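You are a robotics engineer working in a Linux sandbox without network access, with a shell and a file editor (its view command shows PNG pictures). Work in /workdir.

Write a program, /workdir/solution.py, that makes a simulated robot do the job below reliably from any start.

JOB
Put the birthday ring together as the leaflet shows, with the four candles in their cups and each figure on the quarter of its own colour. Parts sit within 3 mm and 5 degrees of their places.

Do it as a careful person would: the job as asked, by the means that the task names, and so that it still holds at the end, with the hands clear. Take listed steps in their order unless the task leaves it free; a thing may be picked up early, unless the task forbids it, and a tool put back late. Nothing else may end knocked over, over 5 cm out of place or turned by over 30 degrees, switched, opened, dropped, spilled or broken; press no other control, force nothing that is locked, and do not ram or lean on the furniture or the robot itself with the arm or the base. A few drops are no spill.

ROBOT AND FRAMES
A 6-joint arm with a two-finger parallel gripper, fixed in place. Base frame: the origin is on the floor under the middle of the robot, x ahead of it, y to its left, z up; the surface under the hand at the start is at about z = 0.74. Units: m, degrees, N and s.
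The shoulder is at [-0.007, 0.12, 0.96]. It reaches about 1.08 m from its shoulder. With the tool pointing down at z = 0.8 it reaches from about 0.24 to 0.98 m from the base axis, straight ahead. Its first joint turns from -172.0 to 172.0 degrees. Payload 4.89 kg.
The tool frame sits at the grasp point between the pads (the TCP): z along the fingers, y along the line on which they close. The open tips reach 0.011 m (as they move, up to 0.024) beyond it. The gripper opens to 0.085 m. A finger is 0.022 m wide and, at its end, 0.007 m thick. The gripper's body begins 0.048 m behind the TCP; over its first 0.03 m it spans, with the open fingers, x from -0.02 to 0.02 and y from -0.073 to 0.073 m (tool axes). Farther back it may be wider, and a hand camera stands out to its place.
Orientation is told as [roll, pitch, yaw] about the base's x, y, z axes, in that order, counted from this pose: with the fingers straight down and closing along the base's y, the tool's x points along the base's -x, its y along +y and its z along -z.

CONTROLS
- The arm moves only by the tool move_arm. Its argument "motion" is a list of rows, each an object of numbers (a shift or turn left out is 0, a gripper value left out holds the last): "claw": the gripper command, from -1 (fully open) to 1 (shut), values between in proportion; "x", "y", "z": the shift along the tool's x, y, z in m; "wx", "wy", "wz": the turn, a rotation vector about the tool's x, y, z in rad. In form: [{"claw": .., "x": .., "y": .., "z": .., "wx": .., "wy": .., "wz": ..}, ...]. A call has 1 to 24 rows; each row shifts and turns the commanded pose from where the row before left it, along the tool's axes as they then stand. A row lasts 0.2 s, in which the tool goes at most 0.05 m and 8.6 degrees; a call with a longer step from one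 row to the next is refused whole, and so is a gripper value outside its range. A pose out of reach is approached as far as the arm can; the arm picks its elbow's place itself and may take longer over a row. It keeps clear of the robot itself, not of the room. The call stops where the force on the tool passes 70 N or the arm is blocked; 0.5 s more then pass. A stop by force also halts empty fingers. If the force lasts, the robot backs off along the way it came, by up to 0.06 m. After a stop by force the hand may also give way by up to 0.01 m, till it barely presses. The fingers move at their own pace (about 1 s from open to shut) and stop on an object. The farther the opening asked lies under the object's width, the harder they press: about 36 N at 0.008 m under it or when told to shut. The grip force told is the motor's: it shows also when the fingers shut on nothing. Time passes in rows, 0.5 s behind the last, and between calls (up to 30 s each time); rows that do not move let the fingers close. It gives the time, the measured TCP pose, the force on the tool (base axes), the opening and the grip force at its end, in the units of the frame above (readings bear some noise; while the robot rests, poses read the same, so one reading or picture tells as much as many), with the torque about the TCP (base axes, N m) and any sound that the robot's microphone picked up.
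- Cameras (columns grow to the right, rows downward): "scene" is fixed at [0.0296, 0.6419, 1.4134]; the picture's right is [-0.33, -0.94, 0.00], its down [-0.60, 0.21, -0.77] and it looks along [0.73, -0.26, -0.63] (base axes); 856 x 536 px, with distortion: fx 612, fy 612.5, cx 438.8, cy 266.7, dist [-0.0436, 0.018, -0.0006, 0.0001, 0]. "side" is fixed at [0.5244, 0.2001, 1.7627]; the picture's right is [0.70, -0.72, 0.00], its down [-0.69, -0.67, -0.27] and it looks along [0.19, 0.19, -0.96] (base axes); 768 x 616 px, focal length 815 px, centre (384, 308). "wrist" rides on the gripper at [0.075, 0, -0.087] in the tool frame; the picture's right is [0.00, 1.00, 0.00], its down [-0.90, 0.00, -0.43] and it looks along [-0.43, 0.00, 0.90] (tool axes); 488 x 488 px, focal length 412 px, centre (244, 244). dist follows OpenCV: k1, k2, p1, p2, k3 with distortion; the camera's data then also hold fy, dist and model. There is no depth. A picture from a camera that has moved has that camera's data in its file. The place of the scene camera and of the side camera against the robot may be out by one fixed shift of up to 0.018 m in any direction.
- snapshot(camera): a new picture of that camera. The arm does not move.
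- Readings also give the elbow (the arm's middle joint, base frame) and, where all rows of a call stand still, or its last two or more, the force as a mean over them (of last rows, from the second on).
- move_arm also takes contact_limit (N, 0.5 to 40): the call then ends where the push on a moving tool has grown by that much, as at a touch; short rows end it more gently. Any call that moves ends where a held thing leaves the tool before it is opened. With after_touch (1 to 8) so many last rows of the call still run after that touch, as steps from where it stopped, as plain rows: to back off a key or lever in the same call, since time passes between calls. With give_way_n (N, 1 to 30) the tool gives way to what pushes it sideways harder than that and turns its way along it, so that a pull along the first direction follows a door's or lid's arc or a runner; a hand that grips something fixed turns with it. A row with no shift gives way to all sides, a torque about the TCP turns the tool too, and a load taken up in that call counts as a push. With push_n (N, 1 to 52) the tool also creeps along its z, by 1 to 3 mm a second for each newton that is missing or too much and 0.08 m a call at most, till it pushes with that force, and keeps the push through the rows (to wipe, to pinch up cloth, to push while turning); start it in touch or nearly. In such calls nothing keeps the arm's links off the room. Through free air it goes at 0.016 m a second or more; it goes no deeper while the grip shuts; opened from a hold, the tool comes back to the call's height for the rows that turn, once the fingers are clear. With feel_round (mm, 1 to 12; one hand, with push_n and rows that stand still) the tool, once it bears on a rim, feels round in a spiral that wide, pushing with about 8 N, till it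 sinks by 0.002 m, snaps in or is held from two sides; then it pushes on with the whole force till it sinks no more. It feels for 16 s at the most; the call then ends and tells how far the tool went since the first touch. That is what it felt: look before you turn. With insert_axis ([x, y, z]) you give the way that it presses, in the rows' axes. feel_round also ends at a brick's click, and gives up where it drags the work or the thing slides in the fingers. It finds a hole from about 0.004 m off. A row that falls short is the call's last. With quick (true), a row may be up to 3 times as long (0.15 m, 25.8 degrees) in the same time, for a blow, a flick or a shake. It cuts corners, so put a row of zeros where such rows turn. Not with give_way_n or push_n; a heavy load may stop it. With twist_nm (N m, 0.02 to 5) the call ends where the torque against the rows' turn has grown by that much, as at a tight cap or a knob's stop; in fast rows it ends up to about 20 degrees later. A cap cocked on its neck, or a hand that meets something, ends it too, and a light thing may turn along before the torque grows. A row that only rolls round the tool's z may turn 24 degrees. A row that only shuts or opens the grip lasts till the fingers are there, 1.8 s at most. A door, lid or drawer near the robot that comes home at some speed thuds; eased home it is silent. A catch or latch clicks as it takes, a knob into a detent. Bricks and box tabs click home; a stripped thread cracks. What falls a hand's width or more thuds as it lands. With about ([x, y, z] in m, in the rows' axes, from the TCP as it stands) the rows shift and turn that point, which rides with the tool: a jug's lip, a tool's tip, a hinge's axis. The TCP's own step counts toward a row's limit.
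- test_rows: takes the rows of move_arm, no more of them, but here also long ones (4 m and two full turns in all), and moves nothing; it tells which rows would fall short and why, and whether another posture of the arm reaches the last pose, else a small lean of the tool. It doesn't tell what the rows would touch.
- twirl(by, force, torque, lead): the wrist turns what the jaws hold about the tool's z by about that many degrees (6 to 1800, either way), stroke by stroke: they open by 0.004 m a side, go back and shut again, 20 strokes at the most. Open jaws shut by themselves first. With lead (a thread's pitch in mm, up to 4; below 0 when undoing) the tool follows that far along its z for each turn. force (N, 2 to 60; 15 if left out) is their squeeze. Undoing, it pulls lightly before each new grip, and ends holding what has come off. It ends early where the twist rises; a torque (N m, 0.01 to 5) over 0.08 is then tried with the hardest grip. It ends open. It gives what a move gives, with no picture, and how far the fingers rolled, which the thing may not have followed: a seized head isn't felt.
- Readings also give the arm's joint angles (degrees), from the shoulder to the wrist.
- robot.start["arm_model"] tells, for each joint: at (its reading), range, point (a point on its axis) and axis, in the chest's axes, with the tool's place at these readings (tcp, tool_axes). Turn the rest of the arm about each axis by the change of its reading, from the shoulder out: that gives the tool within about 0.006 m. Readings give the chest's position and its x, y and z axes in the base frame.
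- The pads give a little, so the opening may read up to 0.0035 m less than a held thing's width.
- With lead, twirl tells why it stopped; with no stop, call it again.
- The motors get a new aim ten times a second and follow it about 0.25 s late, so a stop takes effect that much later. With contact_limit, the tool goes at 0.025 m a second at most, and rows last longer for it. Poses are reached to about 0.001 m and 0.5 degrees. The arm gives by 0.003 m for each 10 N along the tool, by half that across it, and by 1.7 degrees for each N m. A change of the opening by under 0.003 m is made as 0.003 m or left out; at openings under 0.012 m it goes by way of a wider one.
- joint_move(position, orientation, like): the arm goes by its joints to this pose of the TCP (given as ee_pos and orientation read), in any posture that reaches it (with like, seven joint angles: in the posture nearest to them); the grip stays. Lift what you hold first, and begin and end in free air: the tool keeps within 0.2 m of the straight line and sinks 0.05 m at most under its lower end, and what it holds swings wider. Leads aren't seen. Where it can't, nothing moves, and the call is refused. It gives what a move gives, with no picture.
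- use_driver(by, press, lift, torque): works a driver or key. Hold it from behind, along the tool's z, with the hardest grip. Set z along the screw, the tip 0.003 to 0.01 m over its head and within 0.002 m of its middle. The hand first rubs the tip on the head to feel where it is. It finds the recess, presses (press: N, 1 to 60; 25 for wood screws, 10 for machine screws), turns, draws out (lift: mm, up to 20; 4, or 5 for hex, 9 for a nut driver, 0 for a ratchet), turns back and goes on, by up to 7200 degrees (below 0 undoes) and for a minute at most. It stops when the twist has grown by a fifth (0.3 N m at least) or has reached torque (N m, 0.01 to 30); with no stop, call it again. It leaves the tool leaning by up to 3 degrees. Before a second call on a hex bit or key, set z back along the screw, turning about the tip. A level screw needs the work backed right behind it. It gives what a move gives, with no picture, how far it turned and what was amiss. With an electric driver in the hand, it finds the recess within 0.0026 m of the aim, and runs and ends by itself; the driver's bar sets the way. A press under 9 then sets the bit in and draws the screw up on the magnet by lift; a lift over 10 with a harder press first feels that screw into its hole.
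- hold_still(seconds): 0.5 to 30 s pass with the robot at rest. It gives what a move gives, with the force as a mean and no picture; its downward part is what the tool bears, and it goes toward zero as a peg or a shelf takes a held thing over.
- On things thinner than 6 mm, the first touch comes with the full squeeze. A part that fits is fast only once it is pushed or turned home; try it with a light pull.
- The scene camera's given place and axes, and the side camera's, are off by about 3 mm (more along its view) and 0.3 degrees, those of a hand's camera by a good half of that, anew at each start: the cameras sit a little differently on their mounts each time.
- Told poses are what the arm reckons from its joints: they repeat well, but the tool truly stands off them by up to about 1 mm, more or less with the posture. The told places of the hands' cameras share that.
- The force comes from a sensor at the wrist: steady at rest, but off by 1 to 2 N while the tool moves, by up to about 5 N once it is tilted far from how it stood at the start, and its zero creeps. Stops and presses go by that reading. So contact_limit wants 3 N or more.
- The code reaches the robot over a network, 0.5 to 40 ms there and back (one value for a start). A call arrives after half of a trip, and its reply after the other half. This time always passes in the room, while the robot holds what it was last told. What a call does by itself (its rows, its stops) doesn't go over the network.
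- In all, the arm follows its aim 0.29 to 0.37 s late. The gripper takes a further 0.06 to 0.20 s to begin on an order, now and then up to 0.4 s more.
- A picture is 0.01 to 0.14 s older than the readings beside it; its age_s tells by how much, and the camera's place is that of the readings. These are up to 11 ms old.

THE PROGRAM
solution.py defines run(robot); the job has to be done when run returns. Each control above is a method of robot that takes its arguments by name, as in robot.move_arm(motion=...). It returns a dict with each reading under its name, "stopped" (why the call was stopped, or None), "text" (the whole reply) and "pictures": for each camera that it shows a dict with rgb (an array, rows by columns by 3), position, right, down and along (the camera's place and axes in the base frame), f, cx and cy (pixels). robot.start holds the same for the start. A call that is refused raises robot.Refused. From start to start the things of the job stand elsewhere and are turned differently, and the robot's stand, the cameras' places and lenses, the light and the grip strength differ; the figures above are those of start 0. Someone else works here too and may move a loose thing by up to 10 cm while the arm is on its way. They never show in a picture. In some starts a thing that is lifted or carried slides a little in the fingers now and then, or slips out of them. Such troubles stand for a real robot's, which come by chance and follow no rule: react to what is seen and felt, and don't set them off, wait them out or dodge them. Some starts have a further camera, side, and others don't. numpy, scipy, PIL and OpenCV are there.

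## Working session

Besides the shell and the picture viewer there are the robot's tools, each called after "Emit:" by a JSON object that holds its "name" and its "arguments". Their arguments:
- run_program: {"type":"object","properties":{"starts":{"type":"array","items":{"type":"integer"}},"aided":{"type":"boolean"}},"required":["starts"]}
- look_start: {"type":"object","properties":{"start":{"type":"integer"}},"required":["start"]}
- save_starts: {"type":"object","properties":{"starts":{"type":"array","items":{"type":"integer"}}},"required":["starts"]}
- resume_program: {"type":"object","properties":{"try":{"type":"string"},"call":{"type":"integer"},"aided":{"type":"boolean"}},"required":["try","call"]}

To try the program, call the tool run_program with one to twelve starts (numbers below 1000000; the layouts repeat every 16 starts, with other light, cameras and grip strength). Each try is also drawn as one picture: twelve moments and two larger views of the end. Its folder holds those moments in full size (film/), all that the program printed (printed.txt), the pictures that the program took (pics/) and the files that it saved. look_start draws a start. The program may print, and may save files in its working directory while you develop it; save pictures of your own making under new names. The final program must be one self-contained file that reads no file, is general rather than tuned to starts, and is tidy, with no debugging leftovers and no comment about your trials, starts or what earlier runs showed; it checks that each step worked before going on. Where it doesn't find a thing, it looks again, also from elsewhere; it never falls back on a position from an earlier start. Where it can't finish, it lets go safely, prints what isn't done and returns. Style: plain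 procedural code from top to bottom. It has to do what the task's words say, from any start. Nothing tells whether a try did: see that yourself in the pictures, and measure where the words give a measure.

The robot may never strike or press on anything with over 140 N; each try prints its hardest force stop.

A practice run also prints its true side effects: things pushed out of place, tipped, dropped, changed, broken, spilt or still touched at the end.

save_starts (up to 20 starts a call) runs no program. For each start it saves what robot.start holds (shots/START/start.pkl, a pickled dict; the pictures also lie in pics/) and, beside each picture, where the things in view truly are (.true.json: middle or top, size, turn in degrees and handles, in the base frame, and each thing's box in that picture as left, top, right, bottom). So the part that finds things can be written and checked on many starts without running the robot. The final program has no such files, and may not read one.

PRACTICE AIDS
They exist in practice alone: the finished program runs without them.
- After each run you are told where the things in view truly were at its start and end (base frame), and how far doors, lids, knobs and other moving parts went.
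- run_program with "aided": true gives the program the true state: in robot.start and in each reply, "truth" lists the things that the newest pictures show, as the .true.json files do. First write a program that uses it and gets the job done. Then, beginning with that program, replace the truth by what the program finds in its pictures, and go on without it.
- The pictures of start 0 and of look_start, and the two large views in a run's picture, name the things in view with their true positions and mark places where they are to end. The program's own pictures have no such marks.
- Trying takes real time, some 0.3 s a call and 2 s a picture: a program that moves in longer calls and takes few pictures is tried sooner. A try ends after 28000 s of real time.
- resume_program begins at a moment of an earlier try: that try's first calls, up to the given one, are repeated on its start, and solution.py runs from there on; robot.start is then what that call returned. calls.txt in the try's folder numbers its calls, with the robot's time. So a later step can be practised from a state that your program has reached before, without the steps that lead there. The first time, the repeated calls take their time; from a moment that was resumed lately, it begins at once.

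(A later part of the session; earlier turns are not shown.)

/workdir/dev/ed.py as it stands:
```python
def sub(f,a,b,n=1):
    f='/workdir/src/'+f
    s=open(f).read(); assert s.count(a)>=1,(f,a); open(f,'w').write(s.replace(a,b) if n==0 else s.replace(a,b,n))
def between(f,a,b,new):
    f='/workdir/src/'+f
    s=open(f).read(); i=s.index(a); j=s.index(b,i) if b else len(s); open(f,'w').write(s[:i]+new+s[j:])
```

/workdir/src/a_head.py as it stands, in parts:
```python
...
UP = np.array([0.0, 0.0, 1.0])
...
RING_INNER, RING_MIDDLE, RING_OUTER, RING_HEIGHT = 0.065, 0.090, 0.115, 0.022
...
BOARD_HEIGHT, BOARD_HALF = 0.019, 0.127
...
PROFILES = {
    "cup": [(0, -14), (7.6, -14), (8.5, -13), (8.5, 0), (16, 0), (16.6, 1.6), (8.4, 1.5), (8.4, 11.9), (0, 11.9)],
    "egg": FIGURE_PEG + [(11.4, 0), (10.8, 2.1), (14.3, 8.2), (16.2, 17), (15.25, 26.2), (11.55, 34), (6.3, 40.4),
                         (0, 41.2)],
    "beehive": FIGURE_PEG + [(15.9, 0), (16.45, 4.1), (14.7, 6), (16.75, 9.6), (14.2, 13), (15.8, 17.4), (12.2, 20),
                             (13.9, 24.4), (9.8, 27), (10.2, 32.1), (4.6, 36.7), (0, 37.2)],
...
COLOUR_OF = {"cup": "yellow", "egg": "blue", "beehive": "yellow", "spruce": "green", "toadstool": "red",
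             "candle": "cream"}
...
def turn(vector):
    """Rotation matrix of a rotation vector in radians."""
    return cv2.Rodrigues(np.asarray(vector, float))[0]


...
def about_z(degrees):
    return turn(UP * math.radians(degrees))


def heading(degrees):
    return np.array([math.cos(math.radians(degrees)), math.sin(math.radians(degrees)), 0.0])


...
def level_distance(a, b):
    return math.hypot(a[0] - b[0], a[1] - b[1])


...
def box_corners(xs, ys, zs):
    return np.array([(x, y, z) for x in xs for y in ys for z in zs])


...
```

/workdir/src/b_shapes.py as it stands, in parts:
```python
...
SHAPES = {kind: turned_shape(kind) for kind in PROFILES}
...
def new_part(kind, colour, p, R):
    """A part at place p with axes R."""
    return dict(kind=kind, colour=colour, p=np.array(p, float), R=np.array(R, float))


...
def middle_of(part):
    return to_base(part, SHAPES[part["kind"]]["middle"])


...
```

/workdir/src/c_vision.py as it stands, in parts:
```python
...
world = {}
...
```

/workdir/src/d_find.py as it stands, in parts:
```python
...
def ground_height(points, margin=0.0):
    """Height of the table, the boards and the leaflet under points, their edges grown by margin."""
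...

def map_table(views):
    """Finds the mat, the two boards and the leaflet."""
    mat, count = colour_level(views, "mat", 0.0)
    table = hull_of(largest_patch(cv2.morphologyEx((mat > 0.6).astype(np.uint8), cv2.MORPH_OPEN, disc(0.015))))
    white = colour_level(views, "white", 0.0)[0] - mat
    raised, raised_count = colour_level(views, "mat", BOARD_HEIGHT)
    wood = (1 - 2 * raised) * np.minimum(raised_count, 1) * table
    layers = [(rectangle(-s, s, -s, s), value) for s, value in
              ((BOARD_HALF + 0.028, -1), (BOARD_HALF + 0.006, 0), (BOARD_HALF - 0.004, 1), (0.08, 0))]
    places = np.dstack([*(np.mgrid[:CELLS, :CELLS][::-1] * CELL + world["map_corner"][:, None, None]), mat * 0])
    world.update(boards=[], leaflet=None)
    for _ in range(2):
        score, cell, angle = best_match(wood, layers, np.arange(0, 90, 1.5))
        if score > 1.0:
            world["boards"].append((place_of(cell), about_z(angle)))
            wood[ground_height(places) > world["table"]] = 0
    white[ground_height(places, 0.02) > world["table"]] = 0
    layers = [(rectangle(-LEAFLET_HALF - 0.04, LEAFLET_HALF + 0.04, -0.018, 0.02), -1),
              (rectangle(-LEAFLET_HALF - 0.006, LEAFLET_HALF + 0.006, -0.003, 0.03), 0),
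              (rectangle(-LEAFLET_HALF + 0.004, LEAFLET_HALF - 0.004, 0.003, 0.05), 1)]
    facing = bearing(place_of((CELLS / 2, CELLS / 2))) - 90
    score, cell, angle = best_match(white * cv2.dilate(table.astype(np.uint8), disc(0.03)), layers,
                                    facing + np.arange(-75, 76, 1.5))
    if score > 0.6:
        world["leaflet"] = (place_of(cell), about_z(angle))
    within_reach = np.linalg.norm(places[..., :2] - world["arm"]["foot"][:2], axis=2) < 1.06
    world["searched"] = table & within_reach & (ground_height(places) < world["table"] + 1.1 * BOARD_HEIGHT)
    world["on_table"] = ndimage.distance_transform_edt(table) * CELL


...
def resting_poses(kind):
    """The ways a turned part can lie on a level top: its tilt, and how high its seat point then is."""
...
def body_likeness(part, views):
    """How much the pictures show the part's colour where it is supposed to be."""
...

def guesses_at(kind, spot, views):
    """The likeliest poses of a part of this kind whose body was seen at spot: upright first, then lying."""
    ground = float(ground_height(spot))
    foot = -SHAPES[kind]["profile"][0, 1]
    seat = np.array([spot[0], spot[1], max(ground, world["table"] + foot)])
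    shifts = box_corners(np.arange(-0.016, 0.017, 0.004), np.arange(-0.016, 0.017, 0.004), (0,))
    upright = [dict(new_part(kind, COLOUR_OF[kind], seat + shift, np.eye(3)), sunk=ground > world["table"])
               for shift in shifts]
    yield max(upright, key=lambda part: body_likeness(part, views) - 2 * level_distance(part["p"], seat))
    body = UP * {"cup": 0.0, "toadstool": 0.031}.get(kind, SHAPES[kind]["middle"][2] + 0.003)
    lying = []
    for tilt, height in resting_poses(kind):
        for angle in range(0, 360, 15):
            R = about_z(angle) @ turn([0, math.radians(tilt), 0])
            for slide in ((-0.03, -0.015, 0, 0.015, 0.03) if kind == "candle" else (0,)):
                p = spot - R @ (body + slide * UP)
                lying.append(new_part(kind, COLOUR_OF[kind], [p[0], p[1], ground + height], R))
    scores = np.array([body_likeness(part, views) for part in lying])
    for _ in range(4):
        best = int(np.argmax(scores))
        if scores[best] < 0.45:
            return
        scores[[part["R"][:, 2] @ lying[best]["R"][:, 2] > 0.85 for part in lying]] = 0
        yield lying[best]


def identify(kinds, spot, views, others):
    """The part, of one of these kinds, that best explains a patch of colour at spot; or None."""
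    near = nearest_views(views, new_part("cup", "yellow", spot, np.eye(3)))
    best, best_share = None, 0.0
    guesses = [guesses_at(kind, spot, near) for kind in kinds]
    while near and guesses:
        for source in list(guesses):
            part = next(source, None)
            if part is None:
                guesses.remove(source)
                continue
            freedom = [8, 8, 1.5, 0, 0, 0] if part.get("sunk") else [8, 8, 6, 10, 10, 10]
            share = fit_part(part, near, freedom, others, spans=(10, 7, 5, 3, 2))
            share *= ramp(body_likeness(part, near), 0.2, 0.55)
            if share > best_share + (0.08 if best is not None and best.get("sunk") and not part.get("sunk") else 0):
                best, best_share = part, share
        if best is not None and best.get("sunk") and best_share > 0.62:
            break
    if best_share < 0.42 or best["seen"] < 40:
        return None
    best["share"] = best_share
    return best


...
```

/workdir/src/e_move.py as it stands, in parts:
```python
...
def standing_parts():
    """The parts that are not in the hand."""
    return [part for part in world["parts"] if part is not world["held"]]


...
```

```bash
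cd /workdir && python3 - <<'E'
exec(open('/workdir/dev/ed.py').read())
sub('d_find.py','''def map_table(views):''','''def top_under(points, margin=0.0):
    """The same with the quarters, on which a fallen part may lie as well."""
    height = ground_height(points, margin)
    for part in standing_parts():
        if part["kind"] == "quarter":
            x, y, _ = np.moveaxis((points - part["p"]) @ part["R"], -1, 0)
            over = (np.abs(np.hypot(x, y) - RING_MIDDLE) < RING_OUTER - RING_MIDDLE + margin) & (y > np.abs(x) - margin)
            height = np.maximum(height, over * (middle_of(part)[2] + RING_HEIGHT / 2))
    return height


def map_table(views):''')
between('d_find.py','def guesses_at(','def identify(','''def guesses_at(kind, spot, views):
    """The likeliest poses of a part of this kind whose body was seen at spot: upright first, then lying."""
    around = (0.04 if kind == "candle" else 0.015) * np.array([heading(a) for a in range(0, 360, 30)])
    tops = top_under(spot + np.vstack([0 * UP, around])).round(3)
    tops = list(dict.fromkeys(tops[tops < world["table"] + BOARD_HEIGHT + RING_HEIGHT + 0.002]))
    shifts = box_corners(np.arange(-0.016, 0.017, 0.004), np.arange(-0.016, 0.017, 0.004), (0,))
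    for top, sunk in [(top, sunk) for sunk in (True, False) for top in tops if top > world["table"] or not sunk]:
        seat = np.array([spot[0], spot[1], top if sunk else top - SHAPES[kind]["foot"][2]])
        upright = [dict(new_part(kind, COLOUR_OF[kind], seat + shift, np.eye(3)), sunk=sunk) for shift in shifts]
        yield max(upright, key=lambda part: body_likeness(part, views) - 2 * level_distance(part["p"], seat))
    body = UP * {"cup": 0.0, "toadstool": 0.031}.get(kind, SHAPES[kind]["middle"][2] + 0.003)
    rests = [(tilt, top + height) for top in tops for tilt, height in resting_poses(kind)]
    if kind == "candle":
        rests = [(90 + math.degrees((foot - tip) / 0.08), 0.8 * foot + 0.2 * tip + 0.0063) for foot in tops for tip in tops]
    lying = []
    for tilt, height in rests:
        for angle in range(0, 360, 15):
            R = about_z(angle) @ turn([0, math.radians(tilt), 0])
            for slide in ((-0.03, -0.015, 0, 0.015, 0.03) if kind == "candle" else (0,)):
                p = spot - R @ (body + slide * UP)
                lying.append(new_part(kind, COLOUR_OF[kind], [p[0], p[1], height], R))
    scores = np.array([body_likeness(part, views) for part in lying] + [0.0])
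    for _ in range(6):
        best = int(np.argmax(scores))
        if scores[best] < 0.4:
            return
        scores[:-1][[part["R"][:, 2] @ lying[best]["R"][:, 2] > 0.85 for part in lying]] = 0
        yield lying[best]


''')
E
python3 - <<'E'
exec(open('/workdir/dev/lab.py').read())
for k in PROFILES: print(k,[(round(a),round(b*1000,1)) for a,b in resting_poses(k)])
E
for s in 3 13 5 6; do echo == $s; grep -E "picture|TROUBLE|stock candle" runs/013_start$s/log.txt | awk '/picture/{p=$2;next} /TROUBLE/{print p,$0;next} {c[p]++; if(c[p]==1) print p,"stock"}' | tail -n +2 | cut -c1-60 | tr '\n' ';'; echo; done
```

```text
cup [(60, 13.9), (129, 14.0), (180, 11.9)]
egg [(64, 10.2), (71, 10.7), (78, 12.2), (96, 17.9), (115, 25.0), (129, 30.5)]
beehive [(50, 12.2), (97, 17.8), (105, 19.8), (116, 23.1), (141, 31.3)]
spruce [(60, 10.8), (101, 19.9), (106, 21.8), (119, 30.0)]
toadstool [(61, 10.7), (74, 11.8), (99, 22.6), (127, 33.2), (155, 40.5)]
candle [(90, 6.3), (116, 38.9)]
== 3
55 TROUBLE the cup does not sit home 295.4;59 stock;77 stock;112 TROUBLE the candle does not sit home 622.1;116 stock;134 stock;161 stock;165 TROUBLE the candle slid in the fingers 808.9;169 TROUBLE the candle does not sit home 843.6;173 stock;191 stock;218 stock;
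== 13
90 TROUBLE the candle slid in the fingers 562.5;94 TROUBLE the candle does not sit home 589.7;98 stock;116 stock;143 stock;148 TROUBLE the candle does not sit home 804.9;152 stock;170 stock;197 stock;
== 5
19 TROUBLE the red quarter is not where it was 65.8;23 stock;60 TROUBLE the cup does not sit home 325.2;64 stock;99 TROUBLE the candle does not sit home 588.8;103 stock;121 stock;148 stock;152 TROUBLE the candle slid in the fingers 784.2;155 TROUBLE the candle slid in the fingers 801.6;157 TROUBLE the candle touched something over its seat 819.6;160 TROUBLE the candle did not go home 861.5;160 TROUBLE the candle did not go back into its hole 902.7;
== 6
90 TROUBLE the candle does not sit home 551.6;94 stock;112 stock;139 stock;143 TROUBLE the candle slid in the fingers 748.7;145 TROUBLE the candle touched something over its seat 766.1;149 TROUBLE the candle does not sit home 790.7;153 stock;171 stock;198 stock;
```

```bash
cd /workdir && cat build.sh && wc -l src/*.py && ls dev runs keep
```

```text
#!/bin/bash
# build.sh [final]
cd /workdir
if [ "$1" = final ]; then cat src/*.py | grep -v '# DEV$' > solution.py
else cat src/*.py dev/devhead.py $1 > solution.py; fi
python3 -m py_compile solution.py && wc -l solution.py
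  124 src/a_head.py
  145 src/b_shapes.py
  239 src/c_vision.py
  334 src/d_find.py
  245 src/e_move.py
  172 src/f_plan.py
  185 src/g_look.py
  128 src/h_ring.py
  351 src/i_job.py
 1923 total
dev:
all_src
base.py
devhead.py
ed.py
ex1.py
ex2.py
ex3.py
lab.py
mont.py
mount4.pkl
rect.py
shapefit.py
t1.py
t10.py
t11.py
t12.py
t13.py
t14.py
t15.py
t16.py
t17.py
t18.py
t19.py
t2.py
t20.py
t21.py
t22.py
t23.py
t3.py
t4.py
t5.py
t6.py
t7.py
t8.py
t9.py
tr.sh
x_probe.py

keep:
src_015

runs:
002_start9
004_start4
005_start4
006_start4
007_start0
007_start11
007_start12
007_start13
007_start2
007_start9
008_start13
009_start13
010_start13
010_start3
011_start3
012_start13
012_start3
013_start13
013_start3
013_start5
013_start6
014_start0
014_start11
014_start3
014_start4
014_start9
015_start1
015_start10
015_start100
015_start12
015_start14
015_start15
015_start2
015_start25
015_start7
015_start8
016_start25
```

```bash
cd /workdir && cat src/a_head.py src/b_shapes.py
```

```text
"""Puts the birthday ring together: four quarters, four cups, four figures, four candles.

Every part is found and measured with the hand camera by fitting its known outline to the
edges in the pictures. A part is measured again in the fingers before it is set in, it is
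set in by feel, and its seat is checked in a new picture afterwards.
"""
import math

import cv2
import numpy as np
from scipy import ndimage
from scipy.spatial.transform import Rotation

MM = 0.001
UP = np.array([0.0, 0.0, 1.0])

# The hand: tool axes with the fingers straight down, and the hand camera in the tool frame.
TOOL_DOWN = np.diag([-1.0, 1.0, -1.0])
CAMERA_AT = np.array([0.075, 0.0, -0.087])
CAMERA_ALONG = np.array([-0.4303, 0.0, 0.9027])
FULL_OPENING = 0.085

# A quarter, in its own frame: origin in the middle of the ring, at the underside.
RING_INNER, RING_MIDDLE, RING_OUTER, RING_HEIGHT = 0.065, 0.090, 0.115, 0.022
CUP_HOLE_ANGLE, FIGURE_HOLE_ANGLE = 67.5, 112.5
CUP_HOLE_RADIUS, FIGURE_HOLE_RADIUS = 0.0092, 0.00545
EDGE_BEVEL, HOLE_BEVEL, CUP_BORE = 0.0011, 0.0006, 0.0075
TAIL = (6.85, 10.8, 12.95, 0.22)
SOCKET = (7.87, 11.6, 13.35, 0.22)
BOARD_HEIGHT, BOARD_HALF = 0.019, 0.127
LEAFLET_HALF, LEAFLET_SLOPE, LEAFLET_HEIGHT = 0.212, 1.8, 0.27
RING_ORDER = ("red", "yellow", "green", "blue")

# Turned parts: (radius, height) in mm from foot to top; height 0 is where the part is seated.
FIGURE_PEG = [(0, -14), (4.0, -14), (5.0, -13), (5.0, 0)]
PROFILES = {
    "cup": [(0, -14), (7.6, -14), (8.5, -13), (8.5, 0), (16, 0), (16.6, 1.6), (8.4, 1.5), (8.4, 11.9), (0, 11.9)],
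    "egg": FIGURE_PEG + [(11.4, 0), (10.8, 2.1), (14.3, 8.2), (16.2, 17), (15.25, 26.2), (11.55, 34), (6.3, 40.4),
                         (0, 41.2)],
    "beehive": FIGURE_PEG + [(15.9, 0), (16.45, 4.1), (14.7, 6), (16.75, 9.6), (14.2, 13), (15.8, 17.4), (12.2, 20),
                             (13.9, 24.4), (9.8, 27), (10.2, 32.1), (4.6, 36.7), (0, 37.2)],
    "spruce": FIGURE_PEG + [(12.2, 0), (11.7, 5), (18.3, 10), (10.9, 24.3), (14.8, 27.3), (7.2, 40.6),
                            (10.3, 42.9), (0, 61.2)],
    "toadstool": FIGURE_PEG + [(12.2, 0), (8.5, 24.5), (19, 24.5), (17.9, 31.5), (12.4, 38.9), (5.4, 42.1),
                               (0, 42.6)],
    "candle": [(0, -15), (5.6, -15), (6.3, -14), (6.2, 73), (5.4, 77), (1.7, 84.5), (0, 85)],
}
COLOUR_OF = {"cup": "yellow", "egg": "blue", "beehive": "yellow", "spruce": "green", "toadstool": "red",
             "candle": "cream"}
FIGURE_OF = {"red": "toadstool", "yellow": "beehive", "green": "spruce", "blue": "egg"}

# Colours: hue and its spread, then where saturation and brightness begin to count and count fully.
COLOURS = {
    "red": (359, 9, (0.22, 0.36), (0.06, 0.12)),
    "yellow": (46, 13, (0.34, 0.48), (0.08, 0.16)),
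    "green": (128, 18, (0.18, 0.30), (0.04, 0.09)),
    "blue": (217, 14, (0.28, 0.42), (0.06, 0.12)),
    "cream": (56, 10, (0.09, 0.17), (0.25, 0.40)),
    "mat": (175, 15, (0.12, 0.22), (0.06, 0.12)),
    "white": (0, 180, (0.16, 0.09), (0.50, 0.65)),
}
MAT_TINT = np.array([0.63, 1.0, 0.965])


# ---------------------------------------------------------------- small geometry

def unit(v):
    return v / np.maximum(np.linalg.norm(v, axis=-1, keepdims=True), 1e-12)


def turn(vector):
    """Rotation matrix of a rotation vector in radians."""
    return cv2.Rodrigues(np.asarray(vector, float))[0]


def turn_vector(matrix):
    return Rotation.from_matrix(matrix).as_rotvec()


def about_z(degrees):
    return turn(UP * math.radians(degrees))


def heading(degrees):
    return np.array([math.cos(math.radians(degrees)), math.sin(math.radians(degrees)), 0.0])


def bearing(v):
    return math.degrees(math.atan2(v[1], v[0]))


def wrapped(degrees):
    return (degrees + 180.0) % 360.0 - 180.0


def swing(a, b):
    """The shortest rotation that takes direction a to direction b."""
    axis = np.cross(a, b)
    size = np.linalg.norm(axis)
    if size < 1e-9:
        return np.eye(3) if a @ b > 0 else turn(math.pi * unit(np.cross(a, [0.8, 0.6, 0.1])))
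    return turn(axis / size * math.atan2(size, a @ b))


def tilt_of(matrix):
    return math.degrees(math.acos(np.clip(matrix[2, 2], -1, 1)))


def level_distance(a, b):
    return math.hypot(a[0] - b[0], a[1] - b[1])


def ramp(x, zero, one):
    return np.clip((x - zero) / (one - zero), 0.0, 1.0)


def box_corners(xs, ys, zs):
    return np.array([(x, y, z) for x in xs for y in ys for z in zs])


def tip_reach(opening):
    """How far the finger tips stand beyond the TCP at this opening."""
    return math.sqrt(0.057 ** 2 - (min(opening, FULL_OPENING) / 2 - 0.005) ** 2) - 0.0325


# ---------------------------------------------------------------- shapes of the parts

def quarter_outline():
    """Corners of a quarter, counter-clockwise: outer arc, tail, inner arc, socket."""
    def joint(angle, sizes, outward):
        neck, end, length, gap = (s * MM for s in sizes)
        radial, onward = heading(angle), heading(angle + 90)
        face = gap if outward > 0 else -gap
        points = [(-neck, face), (-end, length), (end, length), (neck, face)][::outward]
        return [radial * (RING_MIDDLE + r) + onward * t for r, t in points]

    def arc(radius):
        first, last = 45 + math.degrees(SOCKET[3] * MM / radius), 135 - math.degrees(TAIL[3] * MM / radius)
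        return [radius * heading(a) for a in np.linspace(first, last, 31)]

    return np.array(arc(RING_OUTER) + joint(135, TAIL, -1) + arc(RING_INNER)[::-1] + joint(45, SOCKET, 1))


def quarter_shape():
    corners = quarter_outline()
    points, tangents = [], []
    for a, b in zip(corners, np.roll(corners, -1, axis=0)):
        length = np.linalg.norm(b - a)
        margin = 1.2 * MM / length if length > 0.007 else 0.0
        count = max(1, round(length / (1.6 * MM)))
        for share in margin + (1 - 2 * margin) * (np.arange(count) + 0.5) / count:
            points.append(a + share * (b - a))
            tangents.append(unit(b - a))
    rims, rim_tangents = [], []
    for angle, radius in ((CUP_HOLE_ANGLE, CUP_HOLE_RADIUS), (FIGURE_HOLE_ANGLE, FIGURE_HOLE_RADIUS)):
        for a in np.linspace(0, 360, round(radius * 4000), endpoint=False):
            rims.append(RING_MIDDLE * heading(angle) + radius * heading(a) + (RING_HEIGHT - HOLE_BEVEL) * UP)
            rim_tangents.append(heading(a - 90))
    inside = np.array([r * heading(a) for r in (0.069, 0.079, 0.090, 0.101, 0.111) for a in np.linspace(47, 133, 21)])
    holes = RING_MIDDLE * np.array([heading(CUP_HOLE_ANGLE), heading(FIGURE_HOLE_ANGLE), heading(49)])
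    inside = inside[np.linalg.norm(inside[:, None] - holes, axis=2).min(axis=1) > 0.0125]
    skin = np.vstack([np.array(points)[::2] + z * UP for z in (0, RING_HEIGHT / 2, RING_HEIGHT)]
                     + [inside + RING_HEIGHT * UP])
    return dict(corners=corners, points=np.array(points), tangents=np.array(tangents), rims=np.array(rims),
                rim_tangents=np.array(rim_tangents), inside=inside + RING_HEIGHT * UP, skin=skin,
                middle=RING_MIDDLE * heading(90) + RING_HEIGHT / 2 * UP, foot=RING_MIDDLE * math.sqrt(0.5) * heading(90))


def turned_shape(kind):
    profile = np.array(PROFILES[kind], float) * MM
    steps = np.diff(profile, axis=0)
    normals = unit(np.stack([steps[:, 1], -steps[:, 0]], axis=1))
    circles, lines, skin = [], [], []
    for i in range(1, len(profile) - 1):
        radius, height = profile[i]
        if normals[i - 1, 0] * normals[i, 1] > normals[i - 1, 1] * normals[i, 0]:
            for a in np.linspace(0, 2 * math.pi, max(4, round(radius * 6000)), endpoint=False):
                circles.append((radius, height, a, *normals[i - 1], *normals[i]))
    for start, step, normal in zip(profile, steps, normals):
        count = max(1, round(np.linalg.norm(step) / (1.05 * MM)))
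        for k in range(count):
            radius, height = start + step * (k + 0.5) / count
            lines.append((radius, height, *normal))
            if k % 4 == 0:
                skin += [radius * heading(a) + height * UP for a in range(0, 360, 30)]
    hoops = np.array([[r * heading(a) + z * UP for a in range(0, 360, 12)] for r, z in profile])
    return dict(profile=profile, circles=np.array(circles), lines=np.array(lines), hoops=hoops,
                skin=np.array(skin), middle=UP * (profile[0, 1] + profile[-1, 1]) / 2, foot=UP * profile[0, 1])


SHAPES = {kind: turned_shape(kind) for kind in PROFILES}
SHAPES["quarter"] = quarter_shape()


def new_part(kind, colour, p, R):
    """A part at place p with axes R."""
    return dict(kind=kind, colour=colour, p=np.array(p, float), R=np.array(R, float))


def name_of(part):
    return part["colour"] + " quarter" if part["kind"] == "quarter" else part["kind"]


def to_base(part, points):
    return points @ part["R"].T + part["p"]


def middle_of(part):
    return to_base(part, SHAPES[part["kind"]]["middle"])


def relative(part, p, R):
    """The part in the frame that stands at p with axes R."""
    return dict(part, p=(part["p"] - p) @ R, R=R.T @ part["R"])


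def carried_to(part, p, R):
    """A part given in some frame, when that frame stands at p with axes R."""
    return dict(part, p=p + R @ part["p"], R=R @ part["R"])


def move_along(parts, before, after):
    """Moves the parts as a frame has moved from one pose to another."""
    spin = turn(turn_vector(after["R"] @ before["R"].T))
    shift = after["p"] - spin @ before["p"]
    for part in parts:
        part.update(carried_to(part, shift, spin))


def quarter_contour(eye):
    """Edges of a quarter as seen from eye: points, tangents and whether each borders on the background."""
    shape = SHAPES["quarter"]
    points, tangents = shape["points"], shape["tangents"]
    facing = np.sum(np.cross(tangents, UP) * unit(eye - points), axis=1)
    top, foot = facing < 0.0, facing > 0.03
    return (np.vstack([points[top] + (RING_HEIGHT - EDGE_BEVEL) * UP, points[foot] + EDGE_BEVEL * UP, shape["rims"]]),
            np.vstack([tangents[top], tangents[foot], shape["rim_tangents"]]),
            np.repeat(["outline", "foot", "hole"], [top.sum(), foot.sum(), len(shape["rims"])]))


def turned_contour(kind, eye):
    """The same for a turned part: arcs of its circles, and the lines where its sides turn away."""
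    radius, height, angle, ra, za, rb, zb = SHAPES[kind]["circles"].T
    radial = np.stack([np.cos(angle), np.sin(angle), 0 * angle], axis=1)
    out, rise = radial @ eye - radius, eye[2] - height
    below, above = ra * out + za * rise > 0, rb * out + zb * rise > 0
    edge = below != above
    points = [(radial * radius[:, None] + height[:, None] * UP)[edge]]
    tangents = [(np.cross(UP, radial) * np.where(above, 1, -1)[:, None])[edge]]
    radius, height, nr, nz = SHAPES[kind]["lines"].T
    cosine = (nr * radius + nz * (height - eye[2])) / (nr * math.hypot(eye[0], eye[1]) + 1e-12)
    side = np.abs(cosine) < 0.98
    for sign in (1, -1):
        angle = math.atan2(eye[1], eye[0]) + sign * np.arccos(cosine[side])
        radial = np.stack([np.cos(angle), np.sin(angle), 0 * angle], axis=1)
        points.append(radial * radius[side, None] + height[side, None] * UP)
        tangents.append(sign * (nr[side, None] * UP - nz[side, None] * radial))
    points, tangents = np.vstack(points), np.vstack(tangents)
    sorts = np.full(len(points), "brass" if kind == "cup" else "outline", "U7")
    if kind == "toadstool":
        sorts[points[:, 2] < 0.024] = "pale"
    if kind != "candle" and kind != "cup":
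        sorts[points[:, 2] < -0.0001] = "peg"
    if kind == "cup" and eye[2] > 0.4 * np.linalg.norm(eye):
        radial = np.array([heading(bearing(eye) + a) for a in range(-117, 118, 9)])
        points = np.vstack([points, CUP_BORE * radial + SHAPES[kind]["profile"][-1, 1] * UP])
        tangents, sorts = np.vstack([tangents, np.cross(radial, UP)]), np.append(sorts, ["hole"] * len(radial))
    return points, tangents, sorts
```

```bash
cd /workdir && cat src/c_vision.py
```

```text
# ---------------------------------------------------------------- pictures

# What is known about the room and the robot; filled in as the job goes on.
world = {}


def make_view(picture, opening):
    """A picture of the hand camera, with the camera's told place and the opening of the fingers."""
    axes = Rotation.from_matrix(np.array([picture["right"], picture["down"], picture["along"]], float)).as_matrix()
    return dict(rgb=np.asarray(picture["rgb"]), told_at=np.array(picture["position"], float), told_axes=axes,
                f=float(picture["f"]), centre=np.array([picture["cx"], picture["cy"]], float) - 0.5,
                opening=opening, load=None, maps={})


def camera_of(view):
    """The camera's place and axes, corrected for how it sits on its mount."""
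    mount = world["mount"]
    return view["told_at"] + mount[:3] @ view["told_axes"], turn(-mount[3:]) @ view["told_axes"]


def tool_of(view):
    """The tool's pose when the picture was taken."""
    along = unit(CAMERA_ALONG)
    R = view["told_axes"].T @ np.array([[0.0, 1.0, 0.0], np.cross(along, [0.0, 1.0, 0.0]), along])
    return view["told_at"] - R @ CAMERA_AT, R


def seen_from_tool(view):
    """The view in the tool's own frame, for measuring the part in the shade of the fingers."""
    p, R = tool_of(view)
    return dict(view, told_at=(view["told_at"] - p) @ R, told_axes=view["told_axes"] @ R, load=None, shaded=True,
                maps={})


def project(view, points):
    eye, axes = camera_of(view)
    local = (points - eye) @ axes.T
    return view["centre"] + view["f"] * local[..., :2] / np.maximum(local[..., 2:], 0.005)


def sample(image, pixels, outside=0.0):
    """Values of an image at pixel positions of any shape."""
    flat = np.clip(pixels, -1e4, 1e4).reshape(-1, pixels.shape[-2], 2).astype(np.float32)
    values = cv2.remap(image, flat, None, cv2.INTER_LINEAR, borderMode=cv2.BORDER_CONSTANT, borderValue=outside)
    return values.reshape(pixels.shape[:-1] + image.shape[2:])


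def balanced(view):
    if "rgb" not in view["maps"]:
        view["maps"]["rgb"] = cv2.GaussianBlur(view["rgb"].astype(np.float32), (0, 0), 0.6) * world["gains"]
    return view["maps"]["rgb"]


def colour_map(view, colour):
    """For each pixel, how much it looks like this colour, from 0 to 1."""
    maps = view["maps"]
    if "hsv" not in maps:
        maps["hsv"] = cv2.split(cv2.cvtColor(balanced(view) / 255, cv2.COLOR_RGB2HSV))
    if colour not in maps:
        hue, saturation, value = maps["hsv"]
        middle, spread, strength, brightness = COLOURS[colour]
        likeness = ramp(np.abs(wrapped(hue - middle)), spread + 8, spread)
        maps[colour] = (likeness * ramp(saturation, *strength) * ramp(value, *brightness)).astype(np.float32)
        if colour == "cream":
            maps[colour] *= ramp(saturation, 0.56, 0.46)
    return maps[colour]


def fill_hull(mask, pixels):
    hull = cv2.convexHull(np.clip(pixels * 8, -3e4, 3e4).astype(np.int32))
    cv2.fillConvexPoly(mask, hull, 1, shift=3)


def finger_mask(view):
    """The pixels that the gripper covers, with what it carries."""
    if "fingers" not in view["maps"]:
        p, R = tool_of(view)
        half, tip = view["opening"] / 2, tip_reach(view["opening"])
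        mask = np.zeros(view["rgb"].shape[:2], np.uint8)
        for side in (1, -1):
            pad = box_corners((-0.0115, 0.0115), (side * half, side * (half + 0.008)), (tip + 0.001, tip - 0.04))
            back = box_corners((-0.009, 0.009), (side * half, side * (half + 0.017)), (tip - 0.02,))
            link = box_corners((-0.014, 0.019), (side * half, side * (half + 0.032)), (tip - 0.041,))
            knuckle = box_corners((-0.02, 0.02), (side * 0.004, side * 0.075), (-0.05,))
            fill_hull(mask, project(view, np.vstack([pad, back]) @ R.T + p))
            fill_hull(mask, project(view, np.vstack([back, link]) @ R.T + p))
            fill_hull(mask, project(view, np.vstack([link, knuckle]) @ R.T + p))
        if view["load"] is not None:
            mask |= cv2.dilate(part_mask(view, carried_to(view["load"], p, R)), np.ones((5, 5), np.uint8))
        view["maps"]["fingers"] = cv2.dilate(mask, np.ones((5, 5), np.uint8))
    return view["maps"]["fingers"]


def part_mask(view, part, lowest=-1.0):
    """The pixels that a part covers; of a turned part, only what is above the height lowest on it."""
    mask = np.zeros(view["rgb"].shape[:2], np.uint8)
    shape = SHAPES[part["kind"]]
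    if part["kind"] == "quarter":
        for z in np.linspace(0, RING_HEIGHT, 8):
            pixels = project(view, to_base(part, shape["corners"] + z * UP))
            cv2.fillPoly(mask, [np.clip(pixels * 8, -3e4, 3e4).astype(np.int32)], 1, shift=3)
    else:
        hoops = shape["hoops"].copy()
        hoops[..., 2] = np.maximum(hoops[..., 2], lowest)
        pixels = project(view, to_base(part, hoops))
        for i in range(len(pixels) - 1):
            fill_hull(mask, pixels[i:i + 2].reshape(-1, 2))
    return mask


def sunk_below(part):
    """Up to which height on it a turned part is hidden in its hole."""
    return 0.0 if part.get("sunk") else -1.0


def visible_contour(view, part, others):
    """The edges of a part that this view should show: points, pixels, outward normals and sorts."""
    eye = camera_of(view)[0]
    local_eye = (eye - part["p"]) @ part["R"]
    if part["kind"] == "quarter":
        points, tangents, sorts = quarter_contour(local_eye)
        keep = np.ones(len(points), bool)
    else:
        points, tangents, sorts = turned_contour(part["kind"], local_eye)
        keep = points[:, 2] >= sunk_below(part) - 1e-6
    base = to_base(part, points)
    pixels = project(view, base)
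    along = unit(project(view, to_base(part, points + 1e-4 * tangents)) - pixels)
    normals = np.stack([-along[:, 1], along[:, 0]], axis=1)
    keep &= np.all((pixels > 6) & (pixels < np.array(view["rgb"].shape[1::-1]) - 7), axis=1)
    if not keep.any():
        return base[keep], pixels[keep], normals[keep], sorts[keep]
    own = part_mask(view, part, sunk_below(part))
    keep &= (sample(own, pixels + 2.2 * normals) == 0) | (sorts == "hole")
    keep &= sample(finger_mask(view), pixels) == 0
    if view.get("shaded") and part["kind"] == "candle":
        keep &= (base[:, 2] > tip_reach(view["opening"])) | (points[:, 2] > 0.074)
    for other in others:
        reach = 0.11 if other["kind"] == "quarter" else 0.06
        offset = middle_of(other) - eye
        if np.linalg.norm(np.cross(unit(base - eye), offset), axis=1).min() > reach:
            continue
        covered = sample(cv2.dilate(part_mask(view, other, sunk_below(other)), np.ones((5, 5), np.uint8)), pixels) > 0
        if other["kind"] == "quarter":
            keep &= ~(covered & ((base - other["p"]) @ other["R"][:, 2] < RING_HEIGHT - 0.003))
        else:
            skin = to_base(other, SHAPES[other["kind"]]["skin"][::5])
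            nearest = np.argmax(unit(base - eye) @ unit(skin - eye).T, axis=1)
            keep &= ~(covered & (np.linalg.norm(skin[nearest] - eye, axis=1) < np.linalg.norm(base - eye, axis=1) + 0.012))
    return base[keep], pixels[keep], normals[keep], sorts[keep]


def find_edges(view, colour, pixels, normals, sorts, span):
    """Along each normal, the offset in pixels of the likeliest edge of the part, and the trust in it."""
    steps = np.arange(-span - 4, span + 4.1, 0.5)
    lines = pixels[:, None] + steps[None, :, None] * normals[:, None]
    sideways = normals[:, None, ::-1] * [1, -1]
    rgb = sum(sample(balanced(view), lines + k * sideways) for k in (-1, 0, 1)) / 3
    like = sample(colour_map(view, colour), lines)
    if colour in ("cream", "yellow"):
        like = np.maximum(like, 0.8 * ramp(rgb[..., :2].min(axis=2), 215, 240))
    brass = (sorts == "brass")[:, None]
    if brass.any():
        red, green, blue = np.moveaxis(rgb, 2, 0)
        like = np.maximum(like, brass * ramp(blue / (green + 1), 0.8, 0.66) * ramp(red / (green + 1), 0.62, 0.74))
    pale = (sorts == "pale") | (sorts == "peg")
    if pale.any():
        red, green = rgb[pale, :, 0], rgb[pale, :, 1]
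        like[pale] = ramp(red / (green + 1), 0.85, 0.95) * ramp(red, 50, 80)
    if view.get("shaded") and colour == "cream":
        like = np.maximum(ramp(rgb[..., 0] / (rgb[..., 1] + 1), 0.78, 0.9), ramp(rgb.max(axis=2), 50, 30))
    elif view.get("shaded"):
        like = np.maximum(like, 0.7 * ramp(rgb.max(axis=2), 50, 30) * (sorts != "hole")[:, None])
    slope = np.linalg.norm(rgb[:, 9:-7] - rgb[:, 7:-9], axis=2)
    before = np.linalg.norm(rgb[:, 8:-8] - rgb[:, 6:-10], axis=2)
    after = np.linalg.norm(rgb[:, 10:-6] - rgb[:, 8:-8], axis=2)
    within = (like[:, 2:-14] + like[:, 4:-12]) / 2
    beyond = (like[:, 12:-4] + like[:, 14:-2]) / 2
    light = rgb.sum(axis=2)
    darker = ramp(light[:, 13:-3] / (light[:, 3:-13] + 1), 0.85, 0.55)
    fitting = np.where((sorts == "hole")[:, None], within * darker, within * (1 - 0.75 * beyond))
    score = fitting * slope / (slope + 12) * ((slope >= before) & (slope > after))
    best = np.argmax(score * np.exp(-0.6 * (steps[8:-8] / span) ** 2), axis=1)
    at = (np.arange(len(best)), best)
    shift = 0.25 * (before[at] - after[at]) / np.minimum(before[at] - 2 * slope[at] + after[at], -1e-6)
    trust = ramp(score[at], 0.06, 0.45) * np.where(sorts == "foot", 0.4, 1.0)
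    return steps[8:-8][best] + np.clip(shift, -0.25, 0.25), trust


def edge_rows(view, part, others, span):
    """One equation for each edge point: how its pixel moves with the point, the miss, and the trust."""
    points, pixels, normals, sorts = visible_contour(view, part, others)
    if len(points) == 0:
        return points, points, np.zeros(0), np.zeros(0)
    miss, trust = find_edges(view, part["colour"], pixels, normals, sorts, span)
    eye, axes = camera_of(view)
    depth = (points - eye) @ axes[2]
    slant = np.sum(normals * (pixels - view["centre"]), axis=1)
    return points, (view["f"] * normals @ axes[:2] - slant[:, None] * axes[2]) / depth[:, None], miss, trust


def fit_part(part, views, freedom, others=(), spans=(8, 5, 3, 2), joined=(), mount_freedom=None):
    """Moves the part till its outline lies on the edges in the views; returns the share that does.

    freedom is how far it may shift (mm) and turn (degrees) along and about the three axes. The joined
    parts are fitted with it as one piece. With mount_freedom, the camera's seat is found at the same time.
    """
    group = [part, *joined]
    limits = np.concatenate([freedom, mount_freedom if mount_freedom is not None else np.zeros(6)])
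    stiffness = np.diag(1 / (np.maximum(limits, 1e-3) * np.tile([MM] * 3 + [math.radians(1)] * 3, 2)) ** 2)
    total = np.concatenate([np.zeros(6), world["mount"] if mount_freedom is not None else np.zeros(6)])
    share = 0.0
    for span in spans:
        pivot, rows, misses, trusts = np.mean([middle_of(member) for member in group], axis=0), [], [], []
        for view in views:
            eye, axes = camera_of(view)
            for member in group:
                hiding = [other for other in [*others, *group] if other is not member]
                points, pull, miss, trust = edge_rows(view, member, hiding, span)
                rows.append(np.hstack([pull, np.cross(points - pivot, pull),
                                       -pull @ axes.T, -np.cross(points - eye, pull) @ axes.T]))
                misses.append(miss)
                trusts.append(trust)
        part["seen"] = sum(len(miss) for miss in misses)
        if part["seen"] < 12:
            return 0.0
        rows, miss, trust = np.vstack(rows), np.concatenate(misses), np.concatenate(trusts)
        step = np.zeros(12)
        for scale in (0.6 * span, 0.35 * span, 0.25 * span, 0.2 * span):
            weight = 0.3 * trust / (1 + ((miss - rows @ step) / scale) ** 2) ** 2
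            normal = rows.T * weight @ rows + stiffness
            step = np.linalg.solve(normal, rows.T * weight @ miss - stiffness @ total)
        total += step
        move_along(group, dict(p=pivot, R=np.eye(3)), dict(p=pivot + step[:3], R=turn(step[3:6])))
        if mount_freedom is not None:
            world["mount"] = total[6:].copy()
        share = float(np.mean((np.abs(miss - rows @ step) < 1.2) & (trust > 0.1)))
    return share
```

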